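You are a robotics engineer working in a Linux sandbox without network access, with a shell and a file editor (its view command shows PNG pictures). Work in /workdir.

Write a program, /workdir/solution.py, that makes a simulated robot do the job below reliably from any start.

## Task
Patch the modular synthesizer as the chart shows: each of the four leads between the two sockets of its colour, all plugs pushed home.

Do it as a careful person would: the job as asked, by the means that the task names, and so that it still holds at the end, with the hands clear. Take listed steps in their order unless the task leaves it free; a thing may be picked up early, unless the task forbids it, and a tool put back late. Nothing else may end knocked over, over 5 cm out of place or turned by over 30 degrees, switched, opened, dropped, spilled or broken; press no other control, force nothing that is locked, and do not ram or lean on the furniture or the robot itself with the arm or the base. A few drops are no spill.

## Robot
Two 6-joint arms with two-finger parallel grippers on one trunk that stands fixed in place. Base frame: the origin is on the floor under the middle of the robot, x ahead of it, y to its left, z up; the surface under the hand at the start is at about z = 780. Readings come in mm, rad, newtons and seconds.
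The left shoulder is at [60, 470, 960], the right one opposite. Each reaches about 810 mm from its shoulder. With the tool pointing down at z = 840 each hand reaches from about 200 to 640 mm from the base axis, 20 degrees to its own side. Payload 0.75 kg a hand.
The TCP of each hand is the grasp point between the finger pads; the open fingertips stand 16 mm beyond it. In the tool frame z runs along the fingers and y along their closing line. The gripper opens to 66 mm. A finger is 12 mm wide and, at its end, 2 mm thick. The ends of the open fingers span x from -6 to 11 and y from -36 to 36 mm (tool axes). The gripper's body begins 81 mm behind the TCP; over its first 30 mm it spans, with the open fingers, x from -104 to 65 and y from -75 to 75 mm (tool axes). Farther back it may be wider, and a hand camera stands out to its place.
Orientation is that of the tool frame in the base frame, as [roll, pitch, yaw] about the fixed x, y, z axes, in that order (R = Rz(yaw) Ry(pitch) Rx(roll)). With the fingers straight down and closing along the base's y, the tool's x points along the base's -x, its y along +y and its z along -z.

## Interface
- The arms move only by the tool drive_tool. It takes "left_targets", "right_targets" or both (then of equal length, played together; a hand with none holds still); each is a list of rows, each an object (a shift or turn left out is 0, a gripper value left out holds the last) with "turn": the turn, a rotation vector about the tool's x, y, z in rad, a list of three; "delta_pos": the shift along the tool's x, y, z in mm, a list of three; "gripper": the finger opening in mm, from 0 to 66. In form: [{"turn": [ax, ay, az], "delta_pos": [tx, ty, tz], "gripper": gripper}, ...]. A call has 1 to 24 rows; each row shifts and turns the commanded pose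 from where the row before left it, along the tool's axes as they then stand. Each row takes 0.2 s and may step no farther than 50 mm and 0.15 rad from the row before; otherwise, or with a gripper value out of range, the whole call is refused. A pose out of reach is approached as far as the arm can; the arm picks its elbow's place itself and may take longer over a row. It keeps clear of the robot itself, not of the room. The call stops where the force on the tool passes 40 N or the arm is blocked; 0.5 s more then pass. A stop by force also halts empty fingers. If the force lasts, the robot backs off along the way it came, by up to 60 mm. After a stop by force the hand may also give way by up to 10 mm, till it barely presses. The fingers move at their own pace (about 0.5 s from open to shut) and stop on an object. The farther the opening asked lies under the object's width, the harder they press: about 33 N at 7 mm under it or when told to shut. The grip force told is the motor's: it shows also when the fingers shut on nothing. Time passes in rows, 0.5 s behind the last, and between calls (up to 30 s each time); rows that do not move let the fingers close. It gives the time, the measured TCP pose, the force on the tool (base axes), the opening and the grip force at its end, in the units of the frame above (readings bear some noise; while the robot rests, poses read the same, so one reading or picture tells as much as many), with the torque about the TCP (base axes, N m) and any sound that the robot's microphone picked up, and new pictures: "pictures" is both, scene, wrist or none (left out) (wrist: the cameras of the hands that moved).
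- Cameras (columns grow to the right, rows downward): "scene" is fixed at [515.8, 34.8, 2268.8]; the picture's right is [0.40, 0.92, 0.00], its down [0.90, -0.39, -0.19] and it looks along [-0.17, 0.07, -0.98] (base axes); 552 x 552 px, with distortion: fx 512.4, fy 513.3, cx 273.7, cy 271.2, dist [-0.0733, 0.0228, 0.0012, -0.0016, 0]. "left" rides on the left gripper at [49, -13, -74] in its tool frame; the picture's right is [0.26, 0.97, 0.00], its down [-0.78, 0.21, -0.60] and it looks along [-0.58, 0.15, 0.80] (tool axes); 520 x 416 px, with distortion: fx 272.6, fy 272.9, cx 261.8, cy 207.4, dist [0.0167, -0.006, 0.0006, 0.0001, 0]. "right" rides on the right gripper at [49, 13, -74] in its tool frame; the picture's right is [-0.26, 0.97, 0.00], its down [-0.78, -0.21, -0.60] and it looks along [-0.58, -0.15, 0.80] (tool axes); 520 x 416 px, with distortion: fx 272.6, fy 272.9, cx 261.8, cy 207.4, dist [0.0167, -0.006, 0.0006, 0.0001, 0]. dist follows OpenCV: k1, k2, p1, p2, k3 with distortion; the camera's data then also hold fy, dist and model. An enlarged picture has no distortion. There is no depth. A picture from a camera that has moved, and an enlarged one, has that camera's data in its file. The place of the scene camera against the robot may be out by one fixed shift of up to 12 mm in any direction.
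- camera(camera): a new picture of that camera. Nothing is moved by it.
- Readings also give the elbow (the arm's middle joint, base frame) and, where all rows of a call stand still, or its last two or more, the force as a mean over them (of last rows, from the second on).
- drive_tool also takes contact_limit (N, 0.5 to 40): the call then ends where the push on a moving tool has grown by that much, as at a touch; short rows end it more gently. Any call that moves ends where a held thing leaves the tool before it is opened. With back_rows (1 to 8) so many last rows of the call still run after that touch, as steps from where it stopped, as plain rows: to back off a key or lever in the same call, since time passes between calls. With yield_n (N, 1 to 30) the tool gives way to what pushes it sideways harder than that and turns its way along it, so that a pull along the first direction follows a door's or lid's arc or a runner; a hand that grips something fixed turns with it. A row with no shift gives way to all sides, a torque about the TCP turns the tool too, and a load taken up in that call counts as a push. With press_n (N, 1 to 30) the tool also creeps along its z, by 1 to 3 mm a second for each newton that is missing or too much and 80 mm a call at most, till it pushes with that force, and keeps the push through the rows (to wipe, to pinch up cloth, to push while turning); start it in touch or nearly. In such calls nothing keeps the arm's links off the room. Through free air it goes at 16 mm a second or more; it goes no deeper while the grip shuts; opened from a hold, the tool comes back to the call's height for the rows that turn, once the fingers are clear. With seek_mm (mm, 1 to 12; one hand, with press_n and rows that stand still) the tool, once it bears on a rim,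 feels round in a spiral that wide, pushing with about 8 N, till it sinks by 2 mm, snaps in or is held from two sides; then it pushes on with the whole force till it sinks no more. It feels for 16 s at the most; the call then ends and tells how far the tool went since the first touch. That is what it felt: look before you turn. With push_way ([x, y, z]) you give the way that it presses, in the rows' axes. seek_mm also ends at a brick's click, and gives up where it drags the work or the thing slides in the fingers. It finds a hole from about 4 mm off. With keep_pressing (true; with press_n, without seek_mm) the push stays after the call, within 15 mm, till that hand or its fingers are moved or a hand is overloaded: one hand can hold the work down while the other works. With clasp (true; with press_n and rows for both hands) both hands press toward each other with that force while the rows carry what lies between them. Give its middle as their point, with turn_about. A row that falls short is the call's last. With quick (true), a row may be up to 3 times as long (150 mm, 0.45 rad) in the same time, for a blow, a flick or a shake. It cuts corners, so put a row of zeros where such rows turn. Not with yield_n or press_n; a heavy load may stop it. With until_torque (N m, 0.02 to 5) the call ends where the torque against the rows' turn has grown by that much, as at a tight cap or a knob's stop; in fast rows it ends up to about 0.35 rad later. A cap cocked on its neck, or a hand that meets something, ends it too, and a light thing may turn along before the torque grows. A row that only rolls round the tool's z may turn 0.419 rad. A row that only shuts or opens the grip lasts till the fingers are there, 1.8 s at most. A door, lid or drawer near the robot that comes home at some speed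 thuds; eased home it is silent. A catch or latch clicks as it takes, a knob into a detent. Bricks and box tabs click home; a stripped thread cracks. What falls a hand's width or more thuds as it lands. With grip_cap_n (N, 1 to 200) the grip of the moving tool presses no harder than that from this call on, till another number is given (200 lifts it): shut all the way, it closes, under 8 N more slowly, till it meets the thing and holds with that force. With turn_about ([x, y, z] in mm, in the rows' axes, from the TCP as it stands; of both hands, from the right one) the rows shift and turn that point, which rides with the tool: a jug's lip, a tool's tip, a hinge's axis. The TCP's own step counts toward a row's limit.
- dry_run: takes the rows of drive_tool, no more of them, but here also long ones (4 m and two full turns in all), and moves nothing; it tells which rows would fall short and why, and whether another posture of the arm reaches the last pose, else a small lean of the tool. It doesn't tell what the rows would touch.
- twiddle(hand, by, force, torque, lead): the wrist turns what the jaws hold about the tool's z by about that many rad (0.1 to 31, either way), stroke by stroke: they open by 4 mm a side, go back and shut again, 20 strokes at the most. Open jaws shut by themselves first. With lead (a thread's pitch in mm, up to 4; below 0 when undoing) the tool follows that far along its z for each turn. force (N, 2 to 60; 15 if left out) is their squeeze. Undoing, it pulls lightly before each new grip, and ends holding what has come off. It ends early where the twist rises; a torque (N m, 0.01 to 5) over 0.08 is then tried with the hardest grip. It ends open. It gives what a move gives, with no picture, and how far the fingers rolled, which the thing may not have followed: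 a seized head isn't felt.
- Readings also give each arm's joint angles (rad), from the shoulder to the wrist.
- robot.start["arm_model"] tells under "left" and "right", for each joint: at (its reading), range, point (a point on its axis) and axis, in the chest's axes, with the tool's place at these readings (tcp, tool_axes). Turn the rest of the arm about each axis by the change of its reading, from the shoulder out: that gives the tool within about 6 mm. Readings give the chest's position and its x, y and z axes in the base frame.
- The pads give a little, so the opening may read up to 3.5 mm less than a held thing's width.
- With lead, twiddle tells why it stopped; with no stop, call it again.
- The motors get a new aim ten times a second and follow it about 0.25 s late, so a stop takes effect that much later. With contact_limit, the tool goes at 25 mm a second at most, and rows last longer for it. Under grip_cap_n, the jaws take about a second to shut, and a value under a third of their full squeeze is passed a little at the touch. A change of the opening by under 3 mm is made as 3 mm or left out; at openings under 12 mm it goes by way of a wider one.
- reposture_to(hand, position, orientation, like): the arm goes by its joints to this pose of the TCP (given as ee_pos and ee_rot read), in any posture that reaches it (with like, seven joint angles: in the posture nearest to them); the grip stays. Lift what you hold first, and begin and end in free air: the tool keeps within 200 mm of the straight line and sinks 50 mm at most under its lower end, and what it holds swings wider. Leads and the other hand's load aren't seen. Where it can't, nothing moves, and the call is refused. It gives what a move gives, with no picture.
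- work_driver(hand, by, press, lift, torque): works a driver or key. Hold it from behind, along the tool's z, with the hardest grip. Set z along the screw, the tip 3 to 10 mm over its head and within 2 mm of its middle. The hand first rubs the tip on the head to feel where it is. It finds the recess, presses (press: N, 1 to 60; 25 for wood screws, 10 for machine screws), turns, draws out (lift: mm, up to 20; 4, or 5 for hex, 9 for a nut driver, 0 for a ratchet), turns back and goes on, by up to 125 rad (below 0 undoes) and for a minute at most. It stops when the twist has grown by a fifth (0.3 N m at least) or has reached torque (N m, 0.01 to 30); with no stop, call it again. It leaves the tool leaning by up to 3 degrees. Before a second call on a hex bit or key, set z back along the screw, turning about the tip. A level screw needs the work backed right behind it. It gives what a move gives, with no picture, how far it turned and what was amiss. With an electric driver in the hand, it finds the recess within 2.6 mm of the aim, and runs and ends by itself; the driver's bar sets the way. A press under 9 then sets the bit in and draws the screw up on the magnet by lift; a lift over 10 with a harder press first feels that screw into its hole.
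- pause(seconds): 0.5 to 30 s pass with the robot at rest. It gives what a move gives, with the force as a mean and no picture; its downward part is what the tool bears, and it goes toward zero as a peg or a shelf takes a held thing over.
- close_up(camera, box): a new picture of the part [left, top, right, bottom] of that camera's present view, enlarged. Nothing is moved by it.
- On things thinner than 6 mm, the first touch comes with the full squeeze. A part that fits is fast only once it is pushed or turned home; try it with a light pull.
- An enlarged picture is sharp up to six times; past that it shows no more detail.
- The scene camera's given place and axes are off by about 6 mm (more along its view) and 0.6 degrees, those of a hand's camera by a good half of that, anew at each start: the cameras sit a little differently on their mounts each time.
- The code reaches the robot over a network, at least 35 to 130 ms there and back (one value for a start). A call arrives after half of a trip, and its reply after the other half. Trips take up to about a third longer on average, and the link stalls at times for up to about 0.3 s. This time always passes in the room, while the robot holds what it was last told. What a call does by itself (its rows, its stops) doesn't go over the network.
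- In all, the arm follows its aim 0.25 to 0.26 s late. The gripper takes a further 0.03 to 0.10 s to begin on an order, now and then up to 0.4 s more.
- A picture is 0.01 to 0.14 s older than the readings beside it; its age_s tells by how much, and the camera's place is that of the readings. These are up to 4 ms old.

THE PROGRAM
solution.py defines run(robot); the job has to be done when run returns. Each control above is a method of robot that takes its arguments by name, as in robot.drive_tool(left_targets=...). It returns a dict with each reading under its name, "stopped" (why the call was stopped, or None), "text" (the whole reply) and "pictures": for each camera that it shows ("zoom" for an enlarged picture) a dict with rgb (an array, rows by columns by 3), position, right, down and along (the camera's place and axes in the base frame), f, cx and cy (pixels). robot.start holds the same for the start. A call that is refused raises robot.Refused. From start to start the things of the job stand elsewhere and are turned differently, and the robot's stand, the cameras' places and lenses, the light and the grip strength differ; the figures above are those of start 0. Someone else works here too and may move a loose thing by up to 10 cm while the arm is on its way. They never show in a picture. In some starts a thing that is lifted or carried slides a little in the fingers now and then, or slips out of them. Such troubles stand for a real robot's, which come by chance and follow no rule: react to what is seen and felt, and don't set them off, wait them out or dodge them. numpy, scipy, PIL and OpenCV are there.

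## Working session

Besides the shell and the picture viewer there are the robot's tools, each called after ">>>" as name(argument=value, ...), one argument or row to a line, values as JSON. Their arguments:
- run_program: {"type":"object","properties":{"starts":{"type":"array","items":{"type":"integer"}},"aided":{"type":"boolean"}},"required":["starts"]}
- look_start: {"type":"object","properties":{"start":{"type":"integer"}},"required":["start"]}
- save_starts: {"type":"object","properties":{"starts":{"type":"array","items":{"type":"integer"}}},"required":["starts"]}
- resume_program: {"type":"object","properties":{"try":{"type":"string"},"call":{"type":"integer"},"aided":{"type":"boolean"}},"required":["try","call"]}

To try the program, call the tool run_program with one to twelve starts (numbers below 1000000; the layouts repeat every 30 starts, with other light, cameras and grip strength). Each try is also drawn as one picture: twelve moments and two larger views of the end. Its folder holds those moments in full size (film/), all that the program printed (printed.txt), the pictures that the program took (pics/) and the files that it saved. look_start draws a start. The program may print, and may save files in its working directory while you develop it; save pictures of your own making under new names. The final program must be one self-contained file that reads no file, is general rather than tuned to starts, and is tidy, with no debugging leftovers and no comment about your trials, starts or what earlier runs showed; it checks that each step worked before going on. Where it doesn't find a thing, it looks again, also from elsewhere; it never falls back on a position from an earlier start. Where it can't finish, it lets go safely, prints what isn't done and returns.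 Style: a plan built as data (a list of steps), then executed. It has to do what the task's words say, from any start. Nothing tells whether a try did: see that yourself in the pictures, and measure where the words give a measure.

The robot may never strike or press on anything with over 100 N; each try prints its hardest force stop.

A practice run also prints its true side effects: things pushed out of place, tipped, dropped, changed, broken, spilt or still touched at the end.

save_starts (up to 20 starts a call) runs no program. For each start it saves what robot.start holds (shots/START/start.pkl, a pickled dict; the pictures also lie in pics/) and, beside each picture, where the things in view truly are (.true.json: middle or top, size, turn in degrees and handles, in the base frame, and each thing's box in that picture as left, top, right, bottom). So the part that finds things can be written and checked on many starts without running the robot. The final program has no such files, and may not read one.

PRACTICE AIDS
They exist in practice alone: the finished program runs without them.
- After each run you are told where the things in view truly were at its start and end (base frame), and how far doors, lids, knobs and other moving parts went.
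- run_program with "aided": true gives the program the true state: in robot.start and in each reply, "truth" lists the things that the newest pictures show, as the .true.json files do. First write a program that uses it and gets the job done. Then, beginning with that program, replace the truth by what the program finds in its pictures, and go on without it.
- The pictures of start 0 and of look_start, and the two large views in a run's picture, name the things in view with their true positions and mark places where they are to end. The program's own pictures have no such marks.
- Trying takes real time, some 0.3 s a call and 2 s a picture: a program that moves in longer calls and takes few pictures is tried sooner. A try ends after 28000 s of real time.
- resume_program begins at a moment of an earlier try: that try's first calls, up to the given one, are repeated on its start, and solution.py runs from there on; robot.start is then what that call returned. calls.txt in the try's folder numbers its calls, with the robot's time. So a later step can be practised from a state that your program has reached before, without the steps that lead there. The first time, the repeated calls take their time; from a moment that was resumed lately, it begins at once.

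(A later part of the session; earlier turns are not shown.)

```bash
cd /workdir; cat src/d_plug.py src/e_room.py
```

```text
# ---------------------------------------------------------------- plugs
# Places on a plug are counted back from the tip of its pin.

COLOURS = ("red", "green", "yellow", "blue")
PIN, MIDDLE, LENGTH = 14.0, 27.0, 51.0
RADIUS, PIN_RADIUS = 5.5, 1.75
CORD, CORD_STEP = 300.0, 5.0  # the length of a cord from tail to tail, and the steps in which it is traced
UNSEEN = -0.3  # the evidence for a cord at a place that a view does not show


def radius_at(places):
    return np.interp(places, (38, 42, LENGTH), (RADIUS, 4.0, 2.8))


def hues(rgb):
    """Red over green and green over blue, as logarithms: shade changes them little."""
    logs = np.log(cv2.GaussianBlur(rgb.astype(np.float32), (0, 0), 0.8) + 8)
    return logs[..., 0] - logs[..., 1], logs[..., 1] - logs[..., 2]


def tint(view, colour):
    """How far each pixel has a lead's colour (up to 1) or lacks it (down to -1)."""
    a, b = hues(view.rgb)
    tests = {"red": (a - 0.75 * b - 0.3, 5 * b + 0.25),
             "yellow": (b - 1.5 * a - 0.36, 3 * a + 0.1),
             "green": (-a - 0.05, 1.5 * b + 0.2 * a - 0.25),
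             "blue": (-b - 0.2, 0.05 - a)}
    return np.clip(np.minimum(*tests[colour]) / 0.25, -1, 1)


def thickness(view, colour, near):
    """How deep each pixel lies inside the colour, or outside it (below 0), in mm at the distance of a point."""
    scale = view.focal[0] / place(inverse(view.pose), near)[2]
    kernel = np.ones((1 + 2 * int(0.8 * scale),) * 2, np.uint8)
    strength = np.ptp(cv2.GaussianBlur(view.rgb, (0, 0), 0.8), axis=2) * (tint(view, colour) > 0)
    # Colour bleeds into a grey ground, so the edge is where it has fallen to half.
    mask = (strength > 0.5 * cv2.dilate(strength, np.ones((5, 5), np.uint8))).astype(np.uint8)
    mask = cv2.morphologyEx(mask, cv2.MORPH_CLOSE, kernel)
    return (cv2.distanceTransform(mask, cv2.DIST_L2, 5) - cv2.distanceTransform(1 - mask, cv2.DIST_L2, 5)) / scale, scale


def blobs(view, colour, near):
    """Pixels in the middle of patches of a colour that are as thick and as long as a plug."""
    depth, scale = thickness(view, colour, near)
    count, labels, stats, _ = cv2.connectedComponentsWithStats((depth > 3.2).astype(np.uint8))
    found = []
    for k in range(1, count):
        rows, columns = np.nonzero(labels == k)
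        weight = depth[rows, columns] - 3.2
        if 0.6 < weight.max() < 5.5 and stats[k, 2:4].max() < 75 * scale:
            found.append(np.average([columns, rows], axis=1, weights=weight ** 2))
    return found


def outline(middles, ways, eye, spacing):
    """Points on the outlines of plugs as an eye sees them, the outward ways there, their places and their worth."""
    middles, ways = middles[..., None, :], ways[..., None, :]
    sight = unit(middles - eye)
    side = unit(np.cross(ways, sight) + 1e-9)
    facing = np.sum(ways * sight, -1, keepdims=True)
    slant = np.sqrt(1.000001 - facing ** 2)
    ahead = np.cross(ways, side) * np.where(facing > 0, 1, -1)
    along, rim = np.arange(PIN + 2, LENGTH - 1, spacing), np.arange(0.45, 1.3, spacing / 12)
    rear = rim[rim > 0.7]
    places = np.tile(np.r_[along, np.full(len(rim), PIN), np.full(len(rear), 38)], 2)[:, None]
    turn = np.r_[np.full(len(along), np.pi / 2), rim, np.pi - rear]
    turn = np.r_[turn, -turn][:, None]
    points = middles + ways * (MIDDLE - places) + radius_at(places) * (np.cos(turn) * ahead + np.sin(turn) * side)
    outward = unit(np.cos(turn) * np.cross(sight, side) + np.sin(turn) * np.maximum(abs(facing), 1e-3) * side)
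    worth = np.where(places > 38, np.clip(((places - 36) * slant - 2.5) / 2, 0, 1), 1.0)
    worth = np.where(np.cos(turn) < -0.1, np.clip((0.45 - slant) / 0.1, 0, 1), worth)
    return points, outward, places[:, 0], worth[..., 0]


class Plug:
    """A plug's middle, and the way that its pin points."""

    def __init__(self, middle, way):
        self.middle, self.way = np.array(middle, float), unit(way)

    def at(self, places):
        return self.middle + np.multiply.outer(MIDDLE - np.asarray(places, float), self.way)

    def moved(self, T):
        return Plug(place(T, self.middle), T[:3, :3] @ self.way)

    @staticmethod
    def likeliest(views, colour, middles, ways, handicap=0):
        """Of many plugs, the one whose outline best matches the views."""
        score = np.zeros(len(ways)) - handicap
        for view in views:
            image = tint(view, colour)
            points, outward, _, worth = outline(middles, ways, view.pose[:3, 3], 3)
            step = view.sample(image, view.project(points - 2.2 * outward)) - view.sample(image, view.project(points + 2.5 * outward))
            score += (step * worth).sum(1) / worth.sum(1)
        return Plug(middles[np.argmax(score)], ways[np.argmax(score)])

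    @staticmethod
    def guess(views, colour, middles):
        """The plug that best matches the views, with its middle near one of the given points."""
        fat = sum(view.sample(thickness(view, colour, middles[0])[0], view.project(middles)[None])[0].clip(-8, 5)
                  for view in views)
        k = np.arange(500)
        rise, round_ = 1 - (2 * k + 1) / 500, k * 2.39996
        ways = np.stack([np.sqrt(1 - rise ** 2) * np.cos(round_), np.sqrt(1 - rise ** 2) * np.sin(round_), rise], 1)
        middles = np.concatenate([middles[np.argmax(fat)] + shift * ways for shift in (-5, -2.5, 0, 2.5, 5)])
        return Plug.likeliest(views, colour, middles, np.tile(ways, (5, 1)))

    @staticmethod
    def find(views, colour, middles):
        """That guess, fitted, and the shares of its outline that agree."""
        fits = [Plug.guess(views, colour, middles).fit(views, colour)]
        plug, shares = fits[0]
        if 0.35 < np.median(shares) < 0.8:
            fits.append(plug.search(views, colour, MIDDLE, [*2 * np.eye(3), 5 * plug.way], 0.12 * np.eye(3)).fit(views, colour))
        return max(fits, key=lambda fit: sum(fit[1]))

    def search(self, views, colour, pivot, shifts, turns):
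        """The best match among plugs that are shifted, and turned about a place, by shares of the given vectors."""
        plug, random = self, np.random.default_rng(0)
        for scale in (1, 0.3):
            shares = random.normal(0, scale, (8000, len(shifts) + len(turns)))
            ways = Rotation.from_rotvec(shares[:, len(shifts):] @ np.array(turns)).apply(plug.way)
            middles = plug.at(pivot) + shares[:, :len(shifts)] @ np.array(shifts) + (pivot - MIDDLE) * ways
            plug = Plug.likeliest(views, colour, middles, ways, 0.03 * (shares ** 2).sum(1))
        return plug

    def edges(self, view, image, reach):
        """The outline's outward ways and places, how far outside it the colour's edge is, its worth, and how sure the edge is."""
        points, outward, places, worth = outline(self.middle + view.offset, self.way, view.pose[:3, 3], 1.25)
        steps = np.arange(-reach - 1, reach + 1.05, 0.1)
        pixels = view.project(points[:, None] + steps[:, None] * outward[:, None])
        sums = np.cumsum(view.sample(image, pixels), 1)
        drop = (2 * sums[:, 10:-10] - sums[:, :-20] - sums[:, 20:]) / 10
        best = drop.argmax(1)
        worth = worth * view.holds(pixels).all(1) * ~hidden(view, points + 0.5 * outward)
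        sure = np.clip(drop.max(1) / 0.7, 0, 1) ** 2 * (best > 0) * (best < drop.shape[1] - 1)
        return outward, places, steps[10 + best] + 0.05, worth, sure

    def pin_edges(self, view, reach):
        """The same for the bare pin, whose two edges are sought as a pair."""
        places = np.arange(2, PIN - 1)
        points, sight = self.at(places) + view.offset, unit(self.at(PIN) - view.pose[:3, 3])
        side = np.cross(self.way, sight)
        seen = ((PIN - places) * np.linalg.norm(side) > 1 + RADIUS * (self.way @ sight)) & ~hidden(view, points)
        side = unit(side)
        steps = np.arange(-reach - PIN_RADIUS - 0.4, reach + PIN_RADIUS + 0.45, 0.1)
        pixels = view.project(points[:, None] + steps[:, None] * side)
        seen &= view.holds(pixels).all(1)
        shades = np.log(view.sample(view.rgb, pixels) + 20.0)
        contrast = np.linalg.norm(shades[:, 8:] - shades[:, :-8], axis=2)[seen].sum(0) / max(seen.sum(), 4)
        width = round(20 * PIN_RADIUS)
        both = np.sqrt(contrast[width:] * contrast[:-width])
        best = both.argmax()
        sure = np.clip(both[best] / 0.4, 0, 1) ** 2 * (0 < best < len(both) - 1)
        return np.tile(side, (len(places), 1)), places, np.full(len(places), 0.1 * best - reach), 1.0 * seen, np.full(len(places), sure)

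    def fit(self, views, colour, doubt=(6, 0.4), ties=()):
        """The plug fitted to its outlines, and for each view the share of the outline that agrees.

        A tie (place, way, doubt) holds that place on the plug from moving along the way."""
        plug, images = self, [tint(view, colour) for view in views]
        # Unknowns: the plug's shift and turn; for each view, its offset and how much wider it shows the colour.
        prior = np.diag(1 / np.r_[[doubt[0]] * 3, [doubt[1]] * 3, np.concatenate([[view.doubt] * 3 + [0.3] for view in views])])
        prior = np.vstack([prior] + [np.r_[way, (way - self.way * (way @ self.way)) * (MIDDLE - where), np.zeros(4 * len(views))] / slack
                                     for where, way, slack in ties])
        prior, unknowns = prior.T @ prior, np.zeros(prior.shape[1])
        for view in views:
            view.offset = np.zeros(3)
        for reach in (4, 3, 2, 1.5, 1.2, 1.2):
            rows, misses, worths, weights = [], [], [], []
            for k, (view, image) in enumerate(zip(views, images)):
                parts = [plug.edges(view, image, reach)] + ([plug.pin_edges(view, reach)] if reach <= 2 else [])
                outward, places, found, worth, sure = (np.concatenate(part) for part in zip(*parts))
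                row = np.zeros((len(found), len(unknowns)))
                row[:, :3] = row[:, 6 + 4 * k:9 + 4 * k] = outward
                row[:, 3:6] = (outward - np.outer(outward @ plug.way, plug.way)) * (MIDDLE - places)[:, None]
                row[:, 9 + 4 * k] = places >= PIN
                rows.append(row)
                misses.append(found - row[:, 9 + 4 * k] * unknowns[9 + 4 * k])
                worths.append(worth * (places >= PIN))
                weights.append(worth * sure)
            A, b, weight = np.vstack(rows), np.concatenate(misses), np.concatenate(weights)
            step = np.zeros(len(unknowns))
            for width in np.geomspace(reach, 0.25 + reach / 6, 5):
                w = weight / (1 + ((A @ step - b) / width) ** 2) ** 2 / 0.6 ** 2
                step = np.linalg.solve(A.T @ (A * w[:, None]) + prior, A.T @ (w * b) - prior @ unknowns)
            unknowns = unknowns + step
            plug = Plug(self.middle + unknowns[:3], self.way + unknowns[3:6])
            for k, view in enumerate(views):
                view.offset = unknowns[6 + 4 * k:9 + 4 * k]
        return plug, [float(np.sum(w * (abs(row @ step - miss) < 0.5) * (worth > 0)) / max(worth.sum(), 20))
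                      for row, miss, worth, w in zip(rows, misses, worths, weights)]


def cord_evidence(view, colour, near):
    """How well each pixel of a view bears out that a cord passes there."""
    evidence = np.clip(thickness(view, colour, near)[0] + 1.5, -4, 3)
    coarse = np.stack(np.meshgrid(*(np.linspace(0, size - 1, 64) for size in view.size)), -1)
    fingers = hidden(view, view.pose[:3, 3] + 125 * view.ray(coarse).reshape(-1, 3)).reshape(64, 64).astype(np.uint8)
    fingers = cv2.resize(cv2.dilate(fingers, np.ones((3, 3), np.uint8)), view.rgb.shape[1::-1])
    return np.where(fingers, np.maximum(evidence, UNSEEN), evidence)


def trace(views, colour, plug, solid):
    """Points along a plug's cord as far as the views agree on it. Solid tells which points lie in things that hide it."""
    images = [cord_evidence(view, colour, plug.middle) for view in views]
    bends = np.array([(0, 0)] + [0.15 * ring * heading(k * np.pi / 3 / ring)[:2] for ring in (1, 2, 3) for k in range(6 * ring)])
    own = plug.at(np.arange(1, LENGTH + 1, CORD_STEP))
    paths, ways, scores, best = own[None], -plug.way[None], np.zeros(1), (0, own)
    for _ in range(int((CORD + LENGTH) / CORD_STEP)):
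        across = unit(np.cross(ways, (0.53, 0.29, 0.1)))
        ways = unit(ways[:, None] + bends @ np.stack([across, np.cross(ways, across)], 1))
        points = paths[:, -1:] + CORD_STEP * ways
        doubled = np.linalg.norm(paths[:, :-6] - paths[:, -1:], axis=2).min(1) < 7
        scores = (scores - 3 * len(views) * doubled)[:, None] - 8 * (bends ** 2).sum(1) - 20 * solid(points)
        matches = []
        for view, image in zip(views, images):
            pixels = view.project(points)
            behind = solid(points + np.multiply.outer((6, 20, 40), unit(view.pose[:3, 3] - points))).any(0)
            matches.append(np.where(view.holds(pixels) & ~behind, view.sample(image, pixels), UNSEEN))
        # Where there are views to spare, something may be in the way in one of them.
        worst = np.minimum(np.min(matches, 0), 0)
        scores = scores + np.sum(matches, 0) + (0.5 if len(views) < 4 else -0.6) * worst - 1
        order = np.argsort(-scores, axis=None)[:3000]
        _, first = np.unique(np.round(points.reshape(-1, 3)[order] / 1.5), axis=0, return_index=True)
        rows, columns = np.unravel_index(order[np.sort(first)[:250]], scores.shape)
        paths = np.concatenate([paths[rows], points[rows, columns, None]], 1)
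        ways, scores = ways[rows, columns], scores[rows, columns]
        best = max(best, (scores[0], paths[0]), key=lambda option: option[0])
    return best[1][len(own) - 1:]


# ---------------------------------------------------------------- the chart and the other things on the desk

class Chart:
    """The card that leans on the desk. It shows the panel's sockets, coloured where a lead goes."""

    HALF = np.array([160.0, 102.0])
    LEAN = pose(spin([np.radians(32), 0, 0]))
    HEIGHT = 55.0

    def __init__(self):
        self.pose = None

    @staticmethod
    def dot(socket):
        u, v = SOCKETS[socket]
        return np.array([1.03 * u - 0.5, 1.27 * v - 15, 0])

    def face(self, step, squeeze=1.0):
        u, v = np.meshgrid(np.arange(-170, 170.1, step), np.arange(-112, 112.1, step / squeeze))
        face = np.where((abs(u) < self.HALF[0]) & (abs(v) < self.HALF[1]), 5.3, 4.0)
        face[(abs(abs(abs(u) - 61) - 61) < 29.5) & (v > -95) & (v < 66)] = 5.0
        return cv2.GaussianBlur(face.astype(np.float32), (0, 0), 0.7)

    def search(self, view, near=False):
        """Finds the card anywhere on the desk, or near where it was; returns how well it fits."""
        image = np.log(view.rgb[..., 2].astype(np.float32) + 30)
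        if near:
            level = self.pose @ inverse(self.LEAN)
        else:
            _, level = view.search(image, self.face(4, self.LEAN[1, 1]), 4, facing_robot(DESK + self.HEIGHT), 1000)
        for step, turn in ((3, 0.05), (1.5, 0.012)):
            frames = [nudged(level, (0, 0, 0, 0, 0, turn * k)) @ self.LEAN for k in range(-3, 4)]
            score, found = view.search(image, self.face(step), step, frames, 210)
            eye, middle = view.pose[:3, 3], found[:3, 3]
            self.pose = pose(found[:3, :3], eye + (middle - eye) * (DESK + self.HEIGHT - eye[2]) / (middle[2] - eye[2]))
            level = self.pose @ inverse(self.LEAN)
        return score

    def read(self, view):
        """The two sockets of each colour, or None if the view does not show them."""
        patch = np.array([(u, v, 0) for u in range(-4, 5) for v in range(-4, 5)])
        pixels = view.project(place(self.pose, [self.dot(socket) + patch for socket in SOCKETS]))
        pairs = {}
        for colour in COLOURS:
            share = (view.sample(tint(view, colour), pixels) > 0).mean(1)
            pairs[colour] = [socket for socket, part in zip(SOCKETS, share) if part > 0.55]
        return pairs if all(len(pair) == 2 for pair in pairs.values()) else None


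def from_box(points, low, high):
    """How far points are outside a box (below 0: inside)."""
    out = np.maximum(np.asarray(low) - points, points - high)
    return np.linalg.norm(np.maximum(out, 0), axis=-1) + np.minimum(out.max(-1), 0)


def from_post(points, foot, radius, height):
    across = np.linalg.norm(points[..., :2] - foot[:2], axis=-1)
    return from_box(np.stack([across, points[..., 2] - foot[2]], -1), (-radius, -99), (radius, height))


class Room:
    """What a hand has to keep clear of."""

    STEP = 4.0
    XS, YS = np.arange(100, 900, STEP), np.arange(-900, 900, STEP)
    # Other gear on the desk is taken to be this high.
    GEAR_HEIGHT = 70.0
    ROBOT_BASE = (-300, -700, 0), (170, 700, 835)

    def __init__(self, panel, chart):
        self.panel, self.chart = panel, chart
        self.on_desk = self.from_gear = None
        # The sockets in which plugs stand, with their colours.
        self.filled = {}

    def survey(self, view):
        """Maps all that covers the desk's wood, but for the synthesizer, the chart and the leads."""
        a, b = hues(view.rgb)
        glare = view.rgb[..., 0] > 240
        wood = ((a > 0.2) | glare) & (b - a > -0.06) & (b - 1.5 * a < 0.3)
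        x, y = np.meshgrid(self.XS, self.YS)
        gear = np.ones(x.shape, bool)
        for height in (35, 0):
            points = np.stack([x, y, np.full(x.shape, DESK + height)], -1)
            bare = view.sample(wood.astype(np.float32), view.project(points)) > 0.5
            sight = unit(view.pose[:3, 3] - points)
            known = np.min([self.from_known(points + sight * length) for length in range(0, 121, 15)], axis=0) < 12
            gear &= ~bare & ~known
        kernel = cv2.getStructuringElement(cv2.MORPH_ELLIPSE, (5, 5))
        _, labels, stats, _ = cv2.connectedComponentsWithStats(bare.astype(np.uint8))
        desk = (labels == 1 + stats[1:, cv2.CC_STAT_AREA].argmax()).astype(np.uint8)
        desk = cv2.fillConvexPoly(desk, cv2.convexHull(cv2.findNonZero(cv2.erode(desk, kernel))), 1)
        self.on_desk = cv2.erode(np.maximum.accumulate(desk, axis=1), kernel, iterations=2)
        gear = cv2.morphologyEx(gear.astype(np.uint8) * self.on_desk, cv2.MORPH_OPEN, kernel)
        gear = cv2.morphologyEx(gear, cv2.MORPH_CLOSE, kernel, iterations=3)
        self.from_gear = self.STEP * (cv2.distanceTransform(1 - gear, cv2.DIST_L2, 5) - cv2.distanceTransform(gear, cv2.DIST_L2, 5))

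    def from_known(self, points):
        on_panel = place(inverse(self.panel.pose), points)
        on_chart = place(inverse(self.chart.pose), points)
        footprint = place(self.chart.LEAN, on_chart)
        half = self.chart.HALF * (1, self.chart.LEAN[1, 1])
        chart = np.maximum(on_chart[..., 2], from_box(footprint, (*-half, -99), (*half, self.chart.HEIGHT)))
        return np.minimum(from_box(on_panel, (*-CASE, -99), (*CASE, 0)), chart)

    def solid(self, points):
        return (self.from_known(points) < -2) | (points[..., 2] < DESK - 2)

    def from_cords(self, points):
        """How far points are from the space in which the cords arch."""
        return from_box(place(inverse(self.panel.pose), points), (-240, -110, -99), (240, 90, 120))

    def lookup(self, grid, points):
        cells = np.round((points[..., :2] - (self.XS[0], self.YS[0])) / self.STEP).astype(int)
        return grid[cells[..., 1].clip(0, len(self.YS) - 1), cells[..., 0].clip(0, len(self.XS) - 1)]

    def caught(self, cord):
        """The number of the point at which a traced cord runs in under other gear, or None."""
        cord = cord[:int(CORD / CORD_STEP)]
        outside = self.lookup(self.from_gear, cord)
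        touching = np.flatnonzero((outside < 5) & (cord[:, 2] < DESK + 12))
        if len(touching) and (outside.min() < -3 or len(cord) - touching[-1] < 6 and len(cord) * CORD_STEP < CORD - 20):
            return max(1, touching[0])
        return None

    def away_from_gear(self, point):
        rows, columns = np.nonzero(self.from_gear < 0)
        steps = point[:2] - np.stack([self.XS[columns], self.YS[rows]], 1)
        return heading(bearing(steps[np.linalg.norm(steps, axis=1) < 110].sum(0)))

    def clearance(self, points, but=None):
        """How far points are from all things, but for the plug in the socket named."""
        across, above = self.lookup(self.from_gear, points), points[..., 2] - DESK - self.GEAR_HEIGHT
        gear = np.hypot(np.maximum(across, 0), np.maximum(above, 0)) + np.minimum(np.maximum(across, above), 0)
        posts = [from_post(points, foot, 10, 17) for foot in place(self.panel.pose, np.pad(KNOBS, ((0, 0), (0, 1))))]
        posts += [from_post(points, self.panel.socket(socket), radius, height)
                  for socket in self.filled if socket != but for radius, height in ((RADIUS, 26), (2.5, 42))]
        return np.min([points[..., 2] - DESK, self.from_known(points), gear,
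                       from_box(points, *self.ROBOT_BASE), *posts], axis=0)
```

```bash
cd /workdir; cat src/f_plan.py
```

```text
# ---------------------------------------------------------------- choosing grasps, viewpoints and ways

PARKED = np.array([1.35, -0.3, 1.76, 0, 1.69, 0])
APART, LOOSE = 24, 16  # the opening of the fingers before they take a plug, and when they let go of it
HOVER = 16  # the height of the pin over the panel while it is measured

# Grasps as (side, angle): the usual ones for a plug that lies flat, and for one whose cord holds its tail up.
FLAT, RAISED = ((1, 52), (-1, 45)), ((1, 45), (1, 38))

Grasp = namedtuple("Grasp", "cost hand handle held under approach pick end posts", defaults=(None, None, None))
# A place at which to take a lead: a plug, or a piece of cord so far behind the loose plug that is treated as one.
# The cords are the points that the hand has to mind there; the fellow is the lead's other plug, if that is loose too.
# Caught is the number of the point at which the plug's cord runs under other gear.
Handle = namedtuple("Handle", "plug cords fellow caught behind loose", defaults=(None, None, None, 0, None))
Post = namedtuple("Post", "way distance joints line body")


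def hold(side, degrees, depth=5):
    """A plug between the fingers, at an angle to them, and the way square to it in which they come on (tool axes).

    With side 1 its pin points to the side of the hand's camera, which then has a good view of it."""
    angle = np.radians(degrees)
    way = np.array([side * np.sin(angle), 0, np.cos(angle)])
    under = np.array([-side * np.cos(angle), 0, np.sin(angle)])
    corners = np.array([(x, 0, FINGER_END) for x in finger_size(0)[:2]])
    return Plug(way * ((corners @ way).max() + 20 - MIDDLE) + under * ((corners @ under).max() - depth), way), under


def tool_for(held, under, plug, approach):
    """The pose of the tool that has a held plug where another is, the fingers coming on in the given way."""
    R = axes(plug.way, approach) @ axes(held.way, under).T
    return pose(R, plug.middle - R @ held.middle)


def standing(socket, height):
    """A plug upright over a socket's mouth, with its tip at that height."""
    return Plug(socket + (height + MIDDLE) * UP, -UP)


def lying(tip, azimuth, dip):
    """A plug with its tip on the desk."""
    return Plug(tip - 4 * np.sin(dip) * UP - MIDDLE * slope(azimuth, dip), slope(azimuth, dip))


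def rising(T):
    """The way up in which the fingers leave what lies between them untouched."""
    return unit(UP - 0.95 * T[2, 1] * T[:3, 1])


def cord_handles(cord, others, anchored, loose):
    """Handles on a traced cord, near its loose plug: at its far end if the trace began at an anchored plug."""
    along = np.arange(len(cord)) * CORD_STEP
    behind = LENGTH - MIDDLE + (CORD - along if anchored else along)
    return [Handle(Plug(cord[k], (cord[k + 2] - cord[k - 2]) * (1 if anchored else -1)),
                   np.vstack([others, cord[abs(along - along[k]) > 45]]), behind=behind[k], loose=loose)
            for k in range(2, len(cord) - 3, 3) if 40 < behind[k] < 175]


def within_tether(point, handle, anchor):
    return anchor is None or np.linalg.norm(point - anchor) < CORD - handle.behind - 20


def cost_of(option):
    return option[0]


class Planner:
    def __init__(self, room, hands):
        self.room, self.hands = room, hands
        self.random = np.random.default_rng(0)
        # Where leads were let go of since a plug last went in.
        self.laid = []

    def other(self, hand):
        return self.hands[hand is self.hands[0]]

    def roominess(self, T, opening=APART, held=None, but=None):
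        """The hand's least clearance, in shares of what each part of it needs."""
        points = hand_shape(opening) if held is None else np.vstack([hand_shape(opening), held.at((0, PIN, LENGTH))])
        needed = np.clip(2 + 0.1 * (FINGER_END - points[:, 2]), 2, 14)
        return float((self.room.clearance(place(T, points), but) / needed).min())

    @staticmethod
    def tightness(roominess):
        return np.inf if roominess < 0.45 else 3 * max(0, 1.6 - roominess) ** 2

    @staticmethod
    def strain(hand, q):
        """A cost for postures in which the arm is stretched or the wrist nearly straight."""
        return 4 * max(0, 0.9 - q[2]) ** 2 + 6 * max(0, 0.7 - q[4]) ** 2 + 8 * max(0, 0.35 - hand.chain.slack(q))

    @staticmethod
    def snag(T, handle):
        """A cost for the cords that the open hand would pinch or shove as it comes down on a handle."""
        if handle.cords is None:
            return 0
        if handle.behind:
            x, y, z = (local := place(inverse(T), handle.cords)).T
            low, high, _ = finger_size(FINGER_END - z)
            if ((abs(z + 20) < 40) & (x > low - 4) & (x < high + 4) & (abs(y) < APART / 2 + 2)).any():
                return np.inf
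            return min(3, 0.3 * (cKDTree(hand_shape(APART)).query(local)[0] < 11).sum())
        # A cord that is shoved close behind its plug takes the plug along.
        lifts = np.arange(0, 110, 4.0)[:, None]
        local = place(inverse(shifted(T, -8 * rising(T))), handle.cords - lifts[..., None] * rising(T))
        shoved = (lifts * (np.min([from_box(local, *box) for box in HAND_BOXES], axis=0) < 2)).max(0)
        return min(4.5, (shoved * np.clip((260 - CORD_STEP * np.arange(len(shoved))) / 160, 0, 1)).max() / 6)

    def picks(self, hand, handle, side, degrees):
        """The ways to take a handle at this angle: (cost, held plug, way under it, approach, joint angles)."""
        lowest = axes(handle.plug.way, -UP + 1e-3)
        for roll in np.radians([0, -10, 10, -20, 20, *range(30, 331, 15)]):
            approach = lowest @ heading(roll)
            options = []
            for depth, cost in ((6.5, 0), (4.5, 0.2), (3, 1.5)):
                held, under = hold(side, degrees, depth)
                T = tool_for(held, under, handle.plug, approach)
                if T[2, 2] < -0.3:
                    tight = max(self.tightness(self.roominess(shifted(T, lift * rising(T)))) for lift in (2.5, 30))
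                    options.append((cost + tight, depth, held, T))
            cost, _, held, T = min(options, default=(np.inf,) * 4)
            q = hand.posture(T) if cost < np.inf else None
            if q is not None:
                cost += self.strain(hand, q) + self.snag(T, handle) + 2 * (lowest[2, 0] - approach[2]) ** 2
                yield cost, held, under, approach, q

    def insertions(self, hand, socket, side, degrees):
        """The ways to push a held plug into a socket: (cost, approach, joint angles over the socket)."""
        mouth, (held, under) = self.room.panel.socket(socket), hold(side, degrees)
        for azimuth in np.radians(np.arange(-180, 180, 12)):
            T = tool_for(held, under, standing(mouth, -PIN), heading(azimuth))
            # A push is commanded as a pose well below the real one, and that has to be clear of the robot's base.
            if from_box(place(T, hand_shape(APART)) - 25 * UP, *Room.ROBOT_BASE).min() < 20:
                continue
            cost = max(self.tightness(self.roominess(shifted(T, -back * T[:3, 2]), LOOSE, but=socket)) for back in (0, 30))
            q = hand.posture(shifted(T, (HOVER + PIN) * UP)) if cost < np.inf else None
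            if q is not None and hand.posture(T) is not None:
                yield cost + 2 * self.strain(hand, q), heading(azimuth), q

    def hardness(self, socket, grasps):
        """The least cost of pushing a plug into a socket with one of these grasps."""
        hand = self.hands[SOCKETS[socket][0] > 0]
        return min([8] + [cost for grasp in grasps for cost, *_ in self.insertions(hand, socket, *grasp)])

    def order(self, pairs, rows):
        """The sockets still to be filled, lead by lead, in the order that leaves the hands most room."""
        filled = self.room.filled

        @functools.lru_cache(None)
        def hardness(socket, neighbours, grasps):
            self.room.filled = dict.fromkeys(neighbours)
            return self.hardness(socket, grasps)

        def cost(leads):
            total, done = 0, list(filled)
            for colour, sockets in leads:
                # The first plug drags the second into the open if it goes to the socket that is farther in.
                total += 2.5 * (abs(SOCKETS[sockets[0]][0]) > abs(SOCKETS[sockets[-1]][0]))
                for socket in sockets:
                    near = frozenset(other for other in done if math.dist(SOCKETS[other], SOCKETS[socket]) < 70)
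                    total += hardness(socket, near, RAISED if socket == sockets[-1] else FLAT)
                    done.append(socket)
            # The leads that lie in front go first if they can, so that the others are not dragged across them.
            return total + 0.6 * sum(rows[a] > rows[b] for (a, _), (b, _) in itertools.combinations(leads, 2))

        left = [[(colour, sockets) for sockets in itertools.permutations(s for s in pairs[colour] if s not in filled) if sockets]
                for colour in pairs]
        best = min((leads for choice in itertools.product(*filter(None, left)) for leads in itertools.permutations(choice)), key=cost)
        self.room.filled = filled
        return [(colour, socket) for colour, sockets in best for socket in sockets]

    def landing(self, plug, fellow, turn):
        """A cost for where a lead's other plug will come to lie, when this one is given a turn and put in first.

        The cord springs toward the side on which it lay. It should leave that plug off the end of the case."""
        panel = self.room.panel.pose
        u, v, _ = place(inverse(panel), plug.middle)
        toward = -panel[:3, 1] if fellow is None else fellow.middle - plug.middle
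        rearward = toward @ panel[:3, 1]
        wanted = panel[:3, :3] @ (np.sign(u), 0.85 * np.sign(rearward), 0)
        cost = min(4, (angle_between(turn @ axes(plug.way, toward)[:, 0], wanted) / 1.1) ** 2)
        return cost + (rearward > 0) * (2 + np.clip(v + rearward, 0, 45) / 15)

    def grasp(self, handles, socket, first, whim=0):
        """The best way to take one of the plugs and push it into the socket, or None. Whim makes the choice vary."""
        found = []
        for hand, side, degrees in itertools.product(self.hands, (-1, 1), (30, 38, 45, 52, 60, 70)):
            picks = [(handle, *pick) for handle in handles
                     for pick in sorted(self.picks(hand, handle, side, degrees), key=cost_of)[:5]]
            ends = self.insertions(hand, socket, side, degrees) if picks else []
            ends = [(cost + whim * self.random.random(), *rest) for cost, *rest in ends]
            bias = ((degrees - 46) / 16) ** 2 + whim * self.random.random()
            for (handle, taking, held, under, approach, pick), (putting, way, end) in itertools.product(picks, ends):
                plug = handle.plug
                cost = taking + putting + bias + 0.2 * np.abs(end - pick)[3:].sum() + (side < 0) * (0.3 + 2 * abs(plug.way[2]))
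                if first:
                    cost += self.landing(plug, handle.fellow, axes(-UP, way) @ axes(plug.way, approach).T)
                found.append(Grasp(cost, hand, handle, held, under, approach, pick, end))
        found = sorted(found, key=cost_of)[:300]
        found = [grasp._replace(cost=grasp.cost + 0.3 * abs(self.twist(grasp))) for grasp in found]
        target, posts, best = self.room.panel.socket(socket) + (HOVER + 8) * UP, {}, None
        for grasp in sorted(found, key=cost_of):
            if best is not None and grasp.cost > best.cost:
                break
            watcher = self.other(grasp.hand)
            if watcher not in posts:
                ways = [slope(azimuth, dip) for azimuth in np.radians(range(0, 360, 15)) for dip in (0.45, 0.6, 0.8)]
                posts[watcher] = list(self.lookouts(watcher, target, ways, (340, 430, 540), socket))
            across = grasp.hand.chain.forward(grasp.end)[0][:3, 1]
            ranked = sorted((2 * (0.85 - abs(post.way @ across)) + post.distance / 1000, k)
                            for k, post in enumerate(posts[watcher]) if abs(post.way @ across) > 0.35)
            free = self.unhindered([posts[watcher][k] for _, k in ranked], grasp.hand.body(grasp.end))
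            if free:
                cost = grasp.cost + 3 * max(0, 0.65 - abs(free[0].way @ across))
                best = grasp._replace(cost=cost, posts=free) if best is None or cost < best.cost else best
        return best

    def resting_places(self, near, socket, anchor):
        """Places in the open from where a plug is easy to bring to the socket: (cost, its tip, its azimuth).

        The cord runs to the anchor if its other plug is in, else away from the case."""
        panel, found = self.room.panel.pose, []
        ends = {(hand, grasp): min((cost for cost, *_ in self.insertions(hand, socket, *grasp)), default=np.inf)
                for hand in self.hands for grasp in FLAT + ((1, 60),)}
        for u, v in itertools.product((-250, -220, 220, 250), (-80, -40, 0, 40)):
            spot = place(panel, (u, v, RADIUS - PANEL_HEIGHT))
            if np.linalg.norm(spot - near) > 420 or anchor is not None and np.linalg.norm(spot - anchor) > 250:
                continue
            ahead = bearing(-u * panel[:3, 0] if anchor is None else spot - anchor)
            for turn in (-0.5, 0, 0.5) if anchor is None else (-1.2, -0.6, 0, 0.6, 1.2):
                tip = spot + MIDDLE * heading(ahead + turn)
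                handle = Handle(lying(tip, ahead + turn, 0 if anchor is None else 0.15))
                costs = [pick[0] + end for (hand, grasp), end in ends.items() if end < np.inf
                         for pick in self.picks(hand, handle, *grasp)]
                if costs:
                    found.append((min(costs) + abs(turn) + abs(v + 20) / 60, tip, ahead + turn))
        return found

    def lay_downs(self, grasp, places, anchor):
        """Poses of the tool that lay the plug in one of the places, if the cord behind it is straight: (cost, pose)."""
        handle, rear, found = grasp.handle, self.room.panel.pose[:3, 1], []
        bend = 0 if handle.loose is None else np.linalg.norm(handle.loose.middle - handle.plug.at(MIDDLE - handle.behind)) / 30
        for cost, tip, azimuth in places:
            if handle.fellow is not None:
                # The two plugs of a lead stay on their own sides, and the rear one is moved if it can be.
                side = np.sign((handle.plug.middle - handle.fellow.middle) @ rear)
                step = lying(tip, azimuth, 0).middle - handle.fellow.middle
                if side * step @ rear < 30 or np.linalg.norm(step) > 200:
                    continue
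                cost += 2 * (side < 0)
            for dip in (0,) if anchor is None else (0.3, 0.55, 0.8):
                plug = lying(tip, azimuth, dip)
                laid = Plug(plug.at(MIDDLE + handle.behind), plug.way)
                if within_tether(laid.middle, handle, anchor) and (
                        not handle.behind or self.room.clearance(laid.at((0, MIDDLE, LENGTH))).min() > 12 * dip):
                    found.append((cost + dip + bend, laid))
        return [(cost + abs(roll), tool_for(grasp.held, grasp.under, laid, axes(laid.way, -UP) @ heading(roll)))
                for cost, laid in sorted(found, key=cost_of)[:10] for roll in (0, -0.5, 0.5)]

    def drags(self, grasp, places, anchor):
        """Poses of the tool that bring the plug near one of the places, if the cord behind it keeps its shape."""
        handle, found = grasp.handle, []
        if handle.loose is None or not places:
            return []
        costs, tips, azimuths = (np.array(column) for column in zip(*places))
        pivot, T = pose(position=handle.plug.middle), tool_for(grasp.held, grasp.under, handle.plug, grasp.approach)
        for turn, way, length in itertools.product((-1.2, -0.6, 0, 0.6, 1.2), np.arange(12) * np.pi / 6, (30, 55, 80, 110)):
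            move = nudged(pivot, np.r_[length * heading(way), turn * UP]) @ inverse(pivot)
            plug = handle.loose.moved(move)
            if within_tether(place(move, handle.plug.middle), handle, anchor):
                off = np.linalg.norm((tips - plug.at(0))[:, :2], axis=1) / 25 + 1 - np.cos(azimuths - bearing(plug.way))
                found.append(((costs + off).min() + 0.5 * abs(turn), plug, move @ T))
        return [(cost, T) for cost, plug, T in sorted(found, key=cost_of)[:12]
                if self.room.from_known(plug.at((0, MIDDLE, LENGTH))).min() > 20]

    def shift(self, handles, endings, whim=0):
        """The best way to take a lead by one of the handles, at any angle, and bring it to one of the endings; or None."""
        picks = []
        for handle, hand, side, degrees in itertools.product(handles, self.hands, (-1, 1), (45, 60, 75, 90)):
            bias = ((degrees - 80) / 35) ** 2 + (handle.behind / 75) ** 2 + whim * self.random.random()
            picks += [Grasp(cost + bias, hand, handle, *rest)
                      for cost, *rest in sorted(self.picks(hand, handle, side, degrees), key=cost_of)[:2]]
        best = Grasp(np.inf, *[None] * 5)
        for grasp in sorted(picks, key=cost_of):
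            for then, T in endings(grasp) if grasp.cost < best.cost else ():
                cost = grasp.cost + then + 2.5 * sum(np.linalg.norm(T[:3, 3] - old) < 22 for old in self.laid)
                if cost < best.cost:
                    T = shifted(T, 2.5 * UP)
                    cost += self.tightness(self.roominess(T))
                    end = grasp.hand.posture(T) if cost < best.cost else None
                    if end is not None:
                        cost += self.strain(grasp.hand, end) + 0.4 * np.abs(end - grasp.pick)[3:].sum()
                        best = min(best, grasp._replace(cost=cost, end=end), key=cost_of)
        return best if best.hand else None

    @staticmethod
    def twist(grasp):
        """How far the plug, and its cord with it, turns about its own axis on the way to the socket."""
        turns = [grasp.hand.chain.forward(q)[0][:3, :3] for q in np.linspace(grasp.pick, grasp.end, 8)]
        return sum(spin_of(a.T @ b) @ grasp.held.way for a, b in zip(turns, turns[1:]))

    def lookouts(self, hand, target, ways, distances, but=None):
        """Postures, clear of the cords, from which a hand's camera sees the target; in the order of the ways."""
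        for way in ways:
            line = target - np.outer(np.arange(14, 340, 6), way)
            if self.room.clearance(line, but).min() < 3:
                continue
            for distance in distances:
                for q in hand.viewpoints(target, way, distance):
                    T = hand.chain.forward(q)[0]
                    if self.roominess(shifted(T, -30 * UP), 66) > 1.5 and self.room.from_cords(place(T, hand_shape(66))).min() > 0:
                        yield Post(way, distance, q, line[5:], hand.body(q))
                        break

    @staticmethod
    def unhindered(posts, body):
        """The posts that the other arm's body neither crowds nor blinds."""
        tree = cKDTree(body)
        return [post for post in posts if tree.query(post.line)[0].min() > 16 and tree.query(post.body)[0].min() > 85]

    def way_to(self, hand, end, held=None, pace=40, heights=None):
        """Joint angles that rise, cross and sink to a posture, no higher than it takes to keep clear."""
        point = FINGER_END * UP if held is None else held.middle
        other = self.other(hand)
        in_the_way = cKDTree(other.body(other.joints))
        best = (-np.inf, None)
        for height in heights or ((210, 270) if held is None else (0, 90, 120, 150, 190, 240)):
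            stops = [hand.joints]
            for q in (hand.joints, end):
                T = hand.chain.forward(q)[0]
                rise = DESK + height - place(T, point)[2]
                raised = [hand.chain.solve(shifted(T, rise * (UP - inward * unit(T[:3, 3] - hand.chain.shoulder))), q)
                          for inward in (0, 0.5) if rise > 5]
                stops += [q for q in raised if q is not None and q[2] > 0.4][:1]
            path = [q for a, b in zip(stops, stops[1:] + [end]) for q in hand.route(a, b, point, pace)]
            poses = [hand.chain.forward(q)[0] for q in path]
            ends = [place(T, point) for T in (hand.tool, poses[-1])]
            # Away from its ends, the way has to leave more room.
            spare = [min(30, 0.3 * min(np.linalg.norm(place(T, point) - p) for p in ends)) for T in poses]
            room = min((min(self.roominess(shifted(T, -more * UP), round(hand.opening), held), in_the_way.query(hand.body(q))[0].min() / 50)
                        for q, T, more in zip(path, poses, spare) if more > 3), default=np.inf)
            best = max(best, (room, path), key=lambda option: option[0])
            if room > 1.1:
                break
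        return best[1]
```

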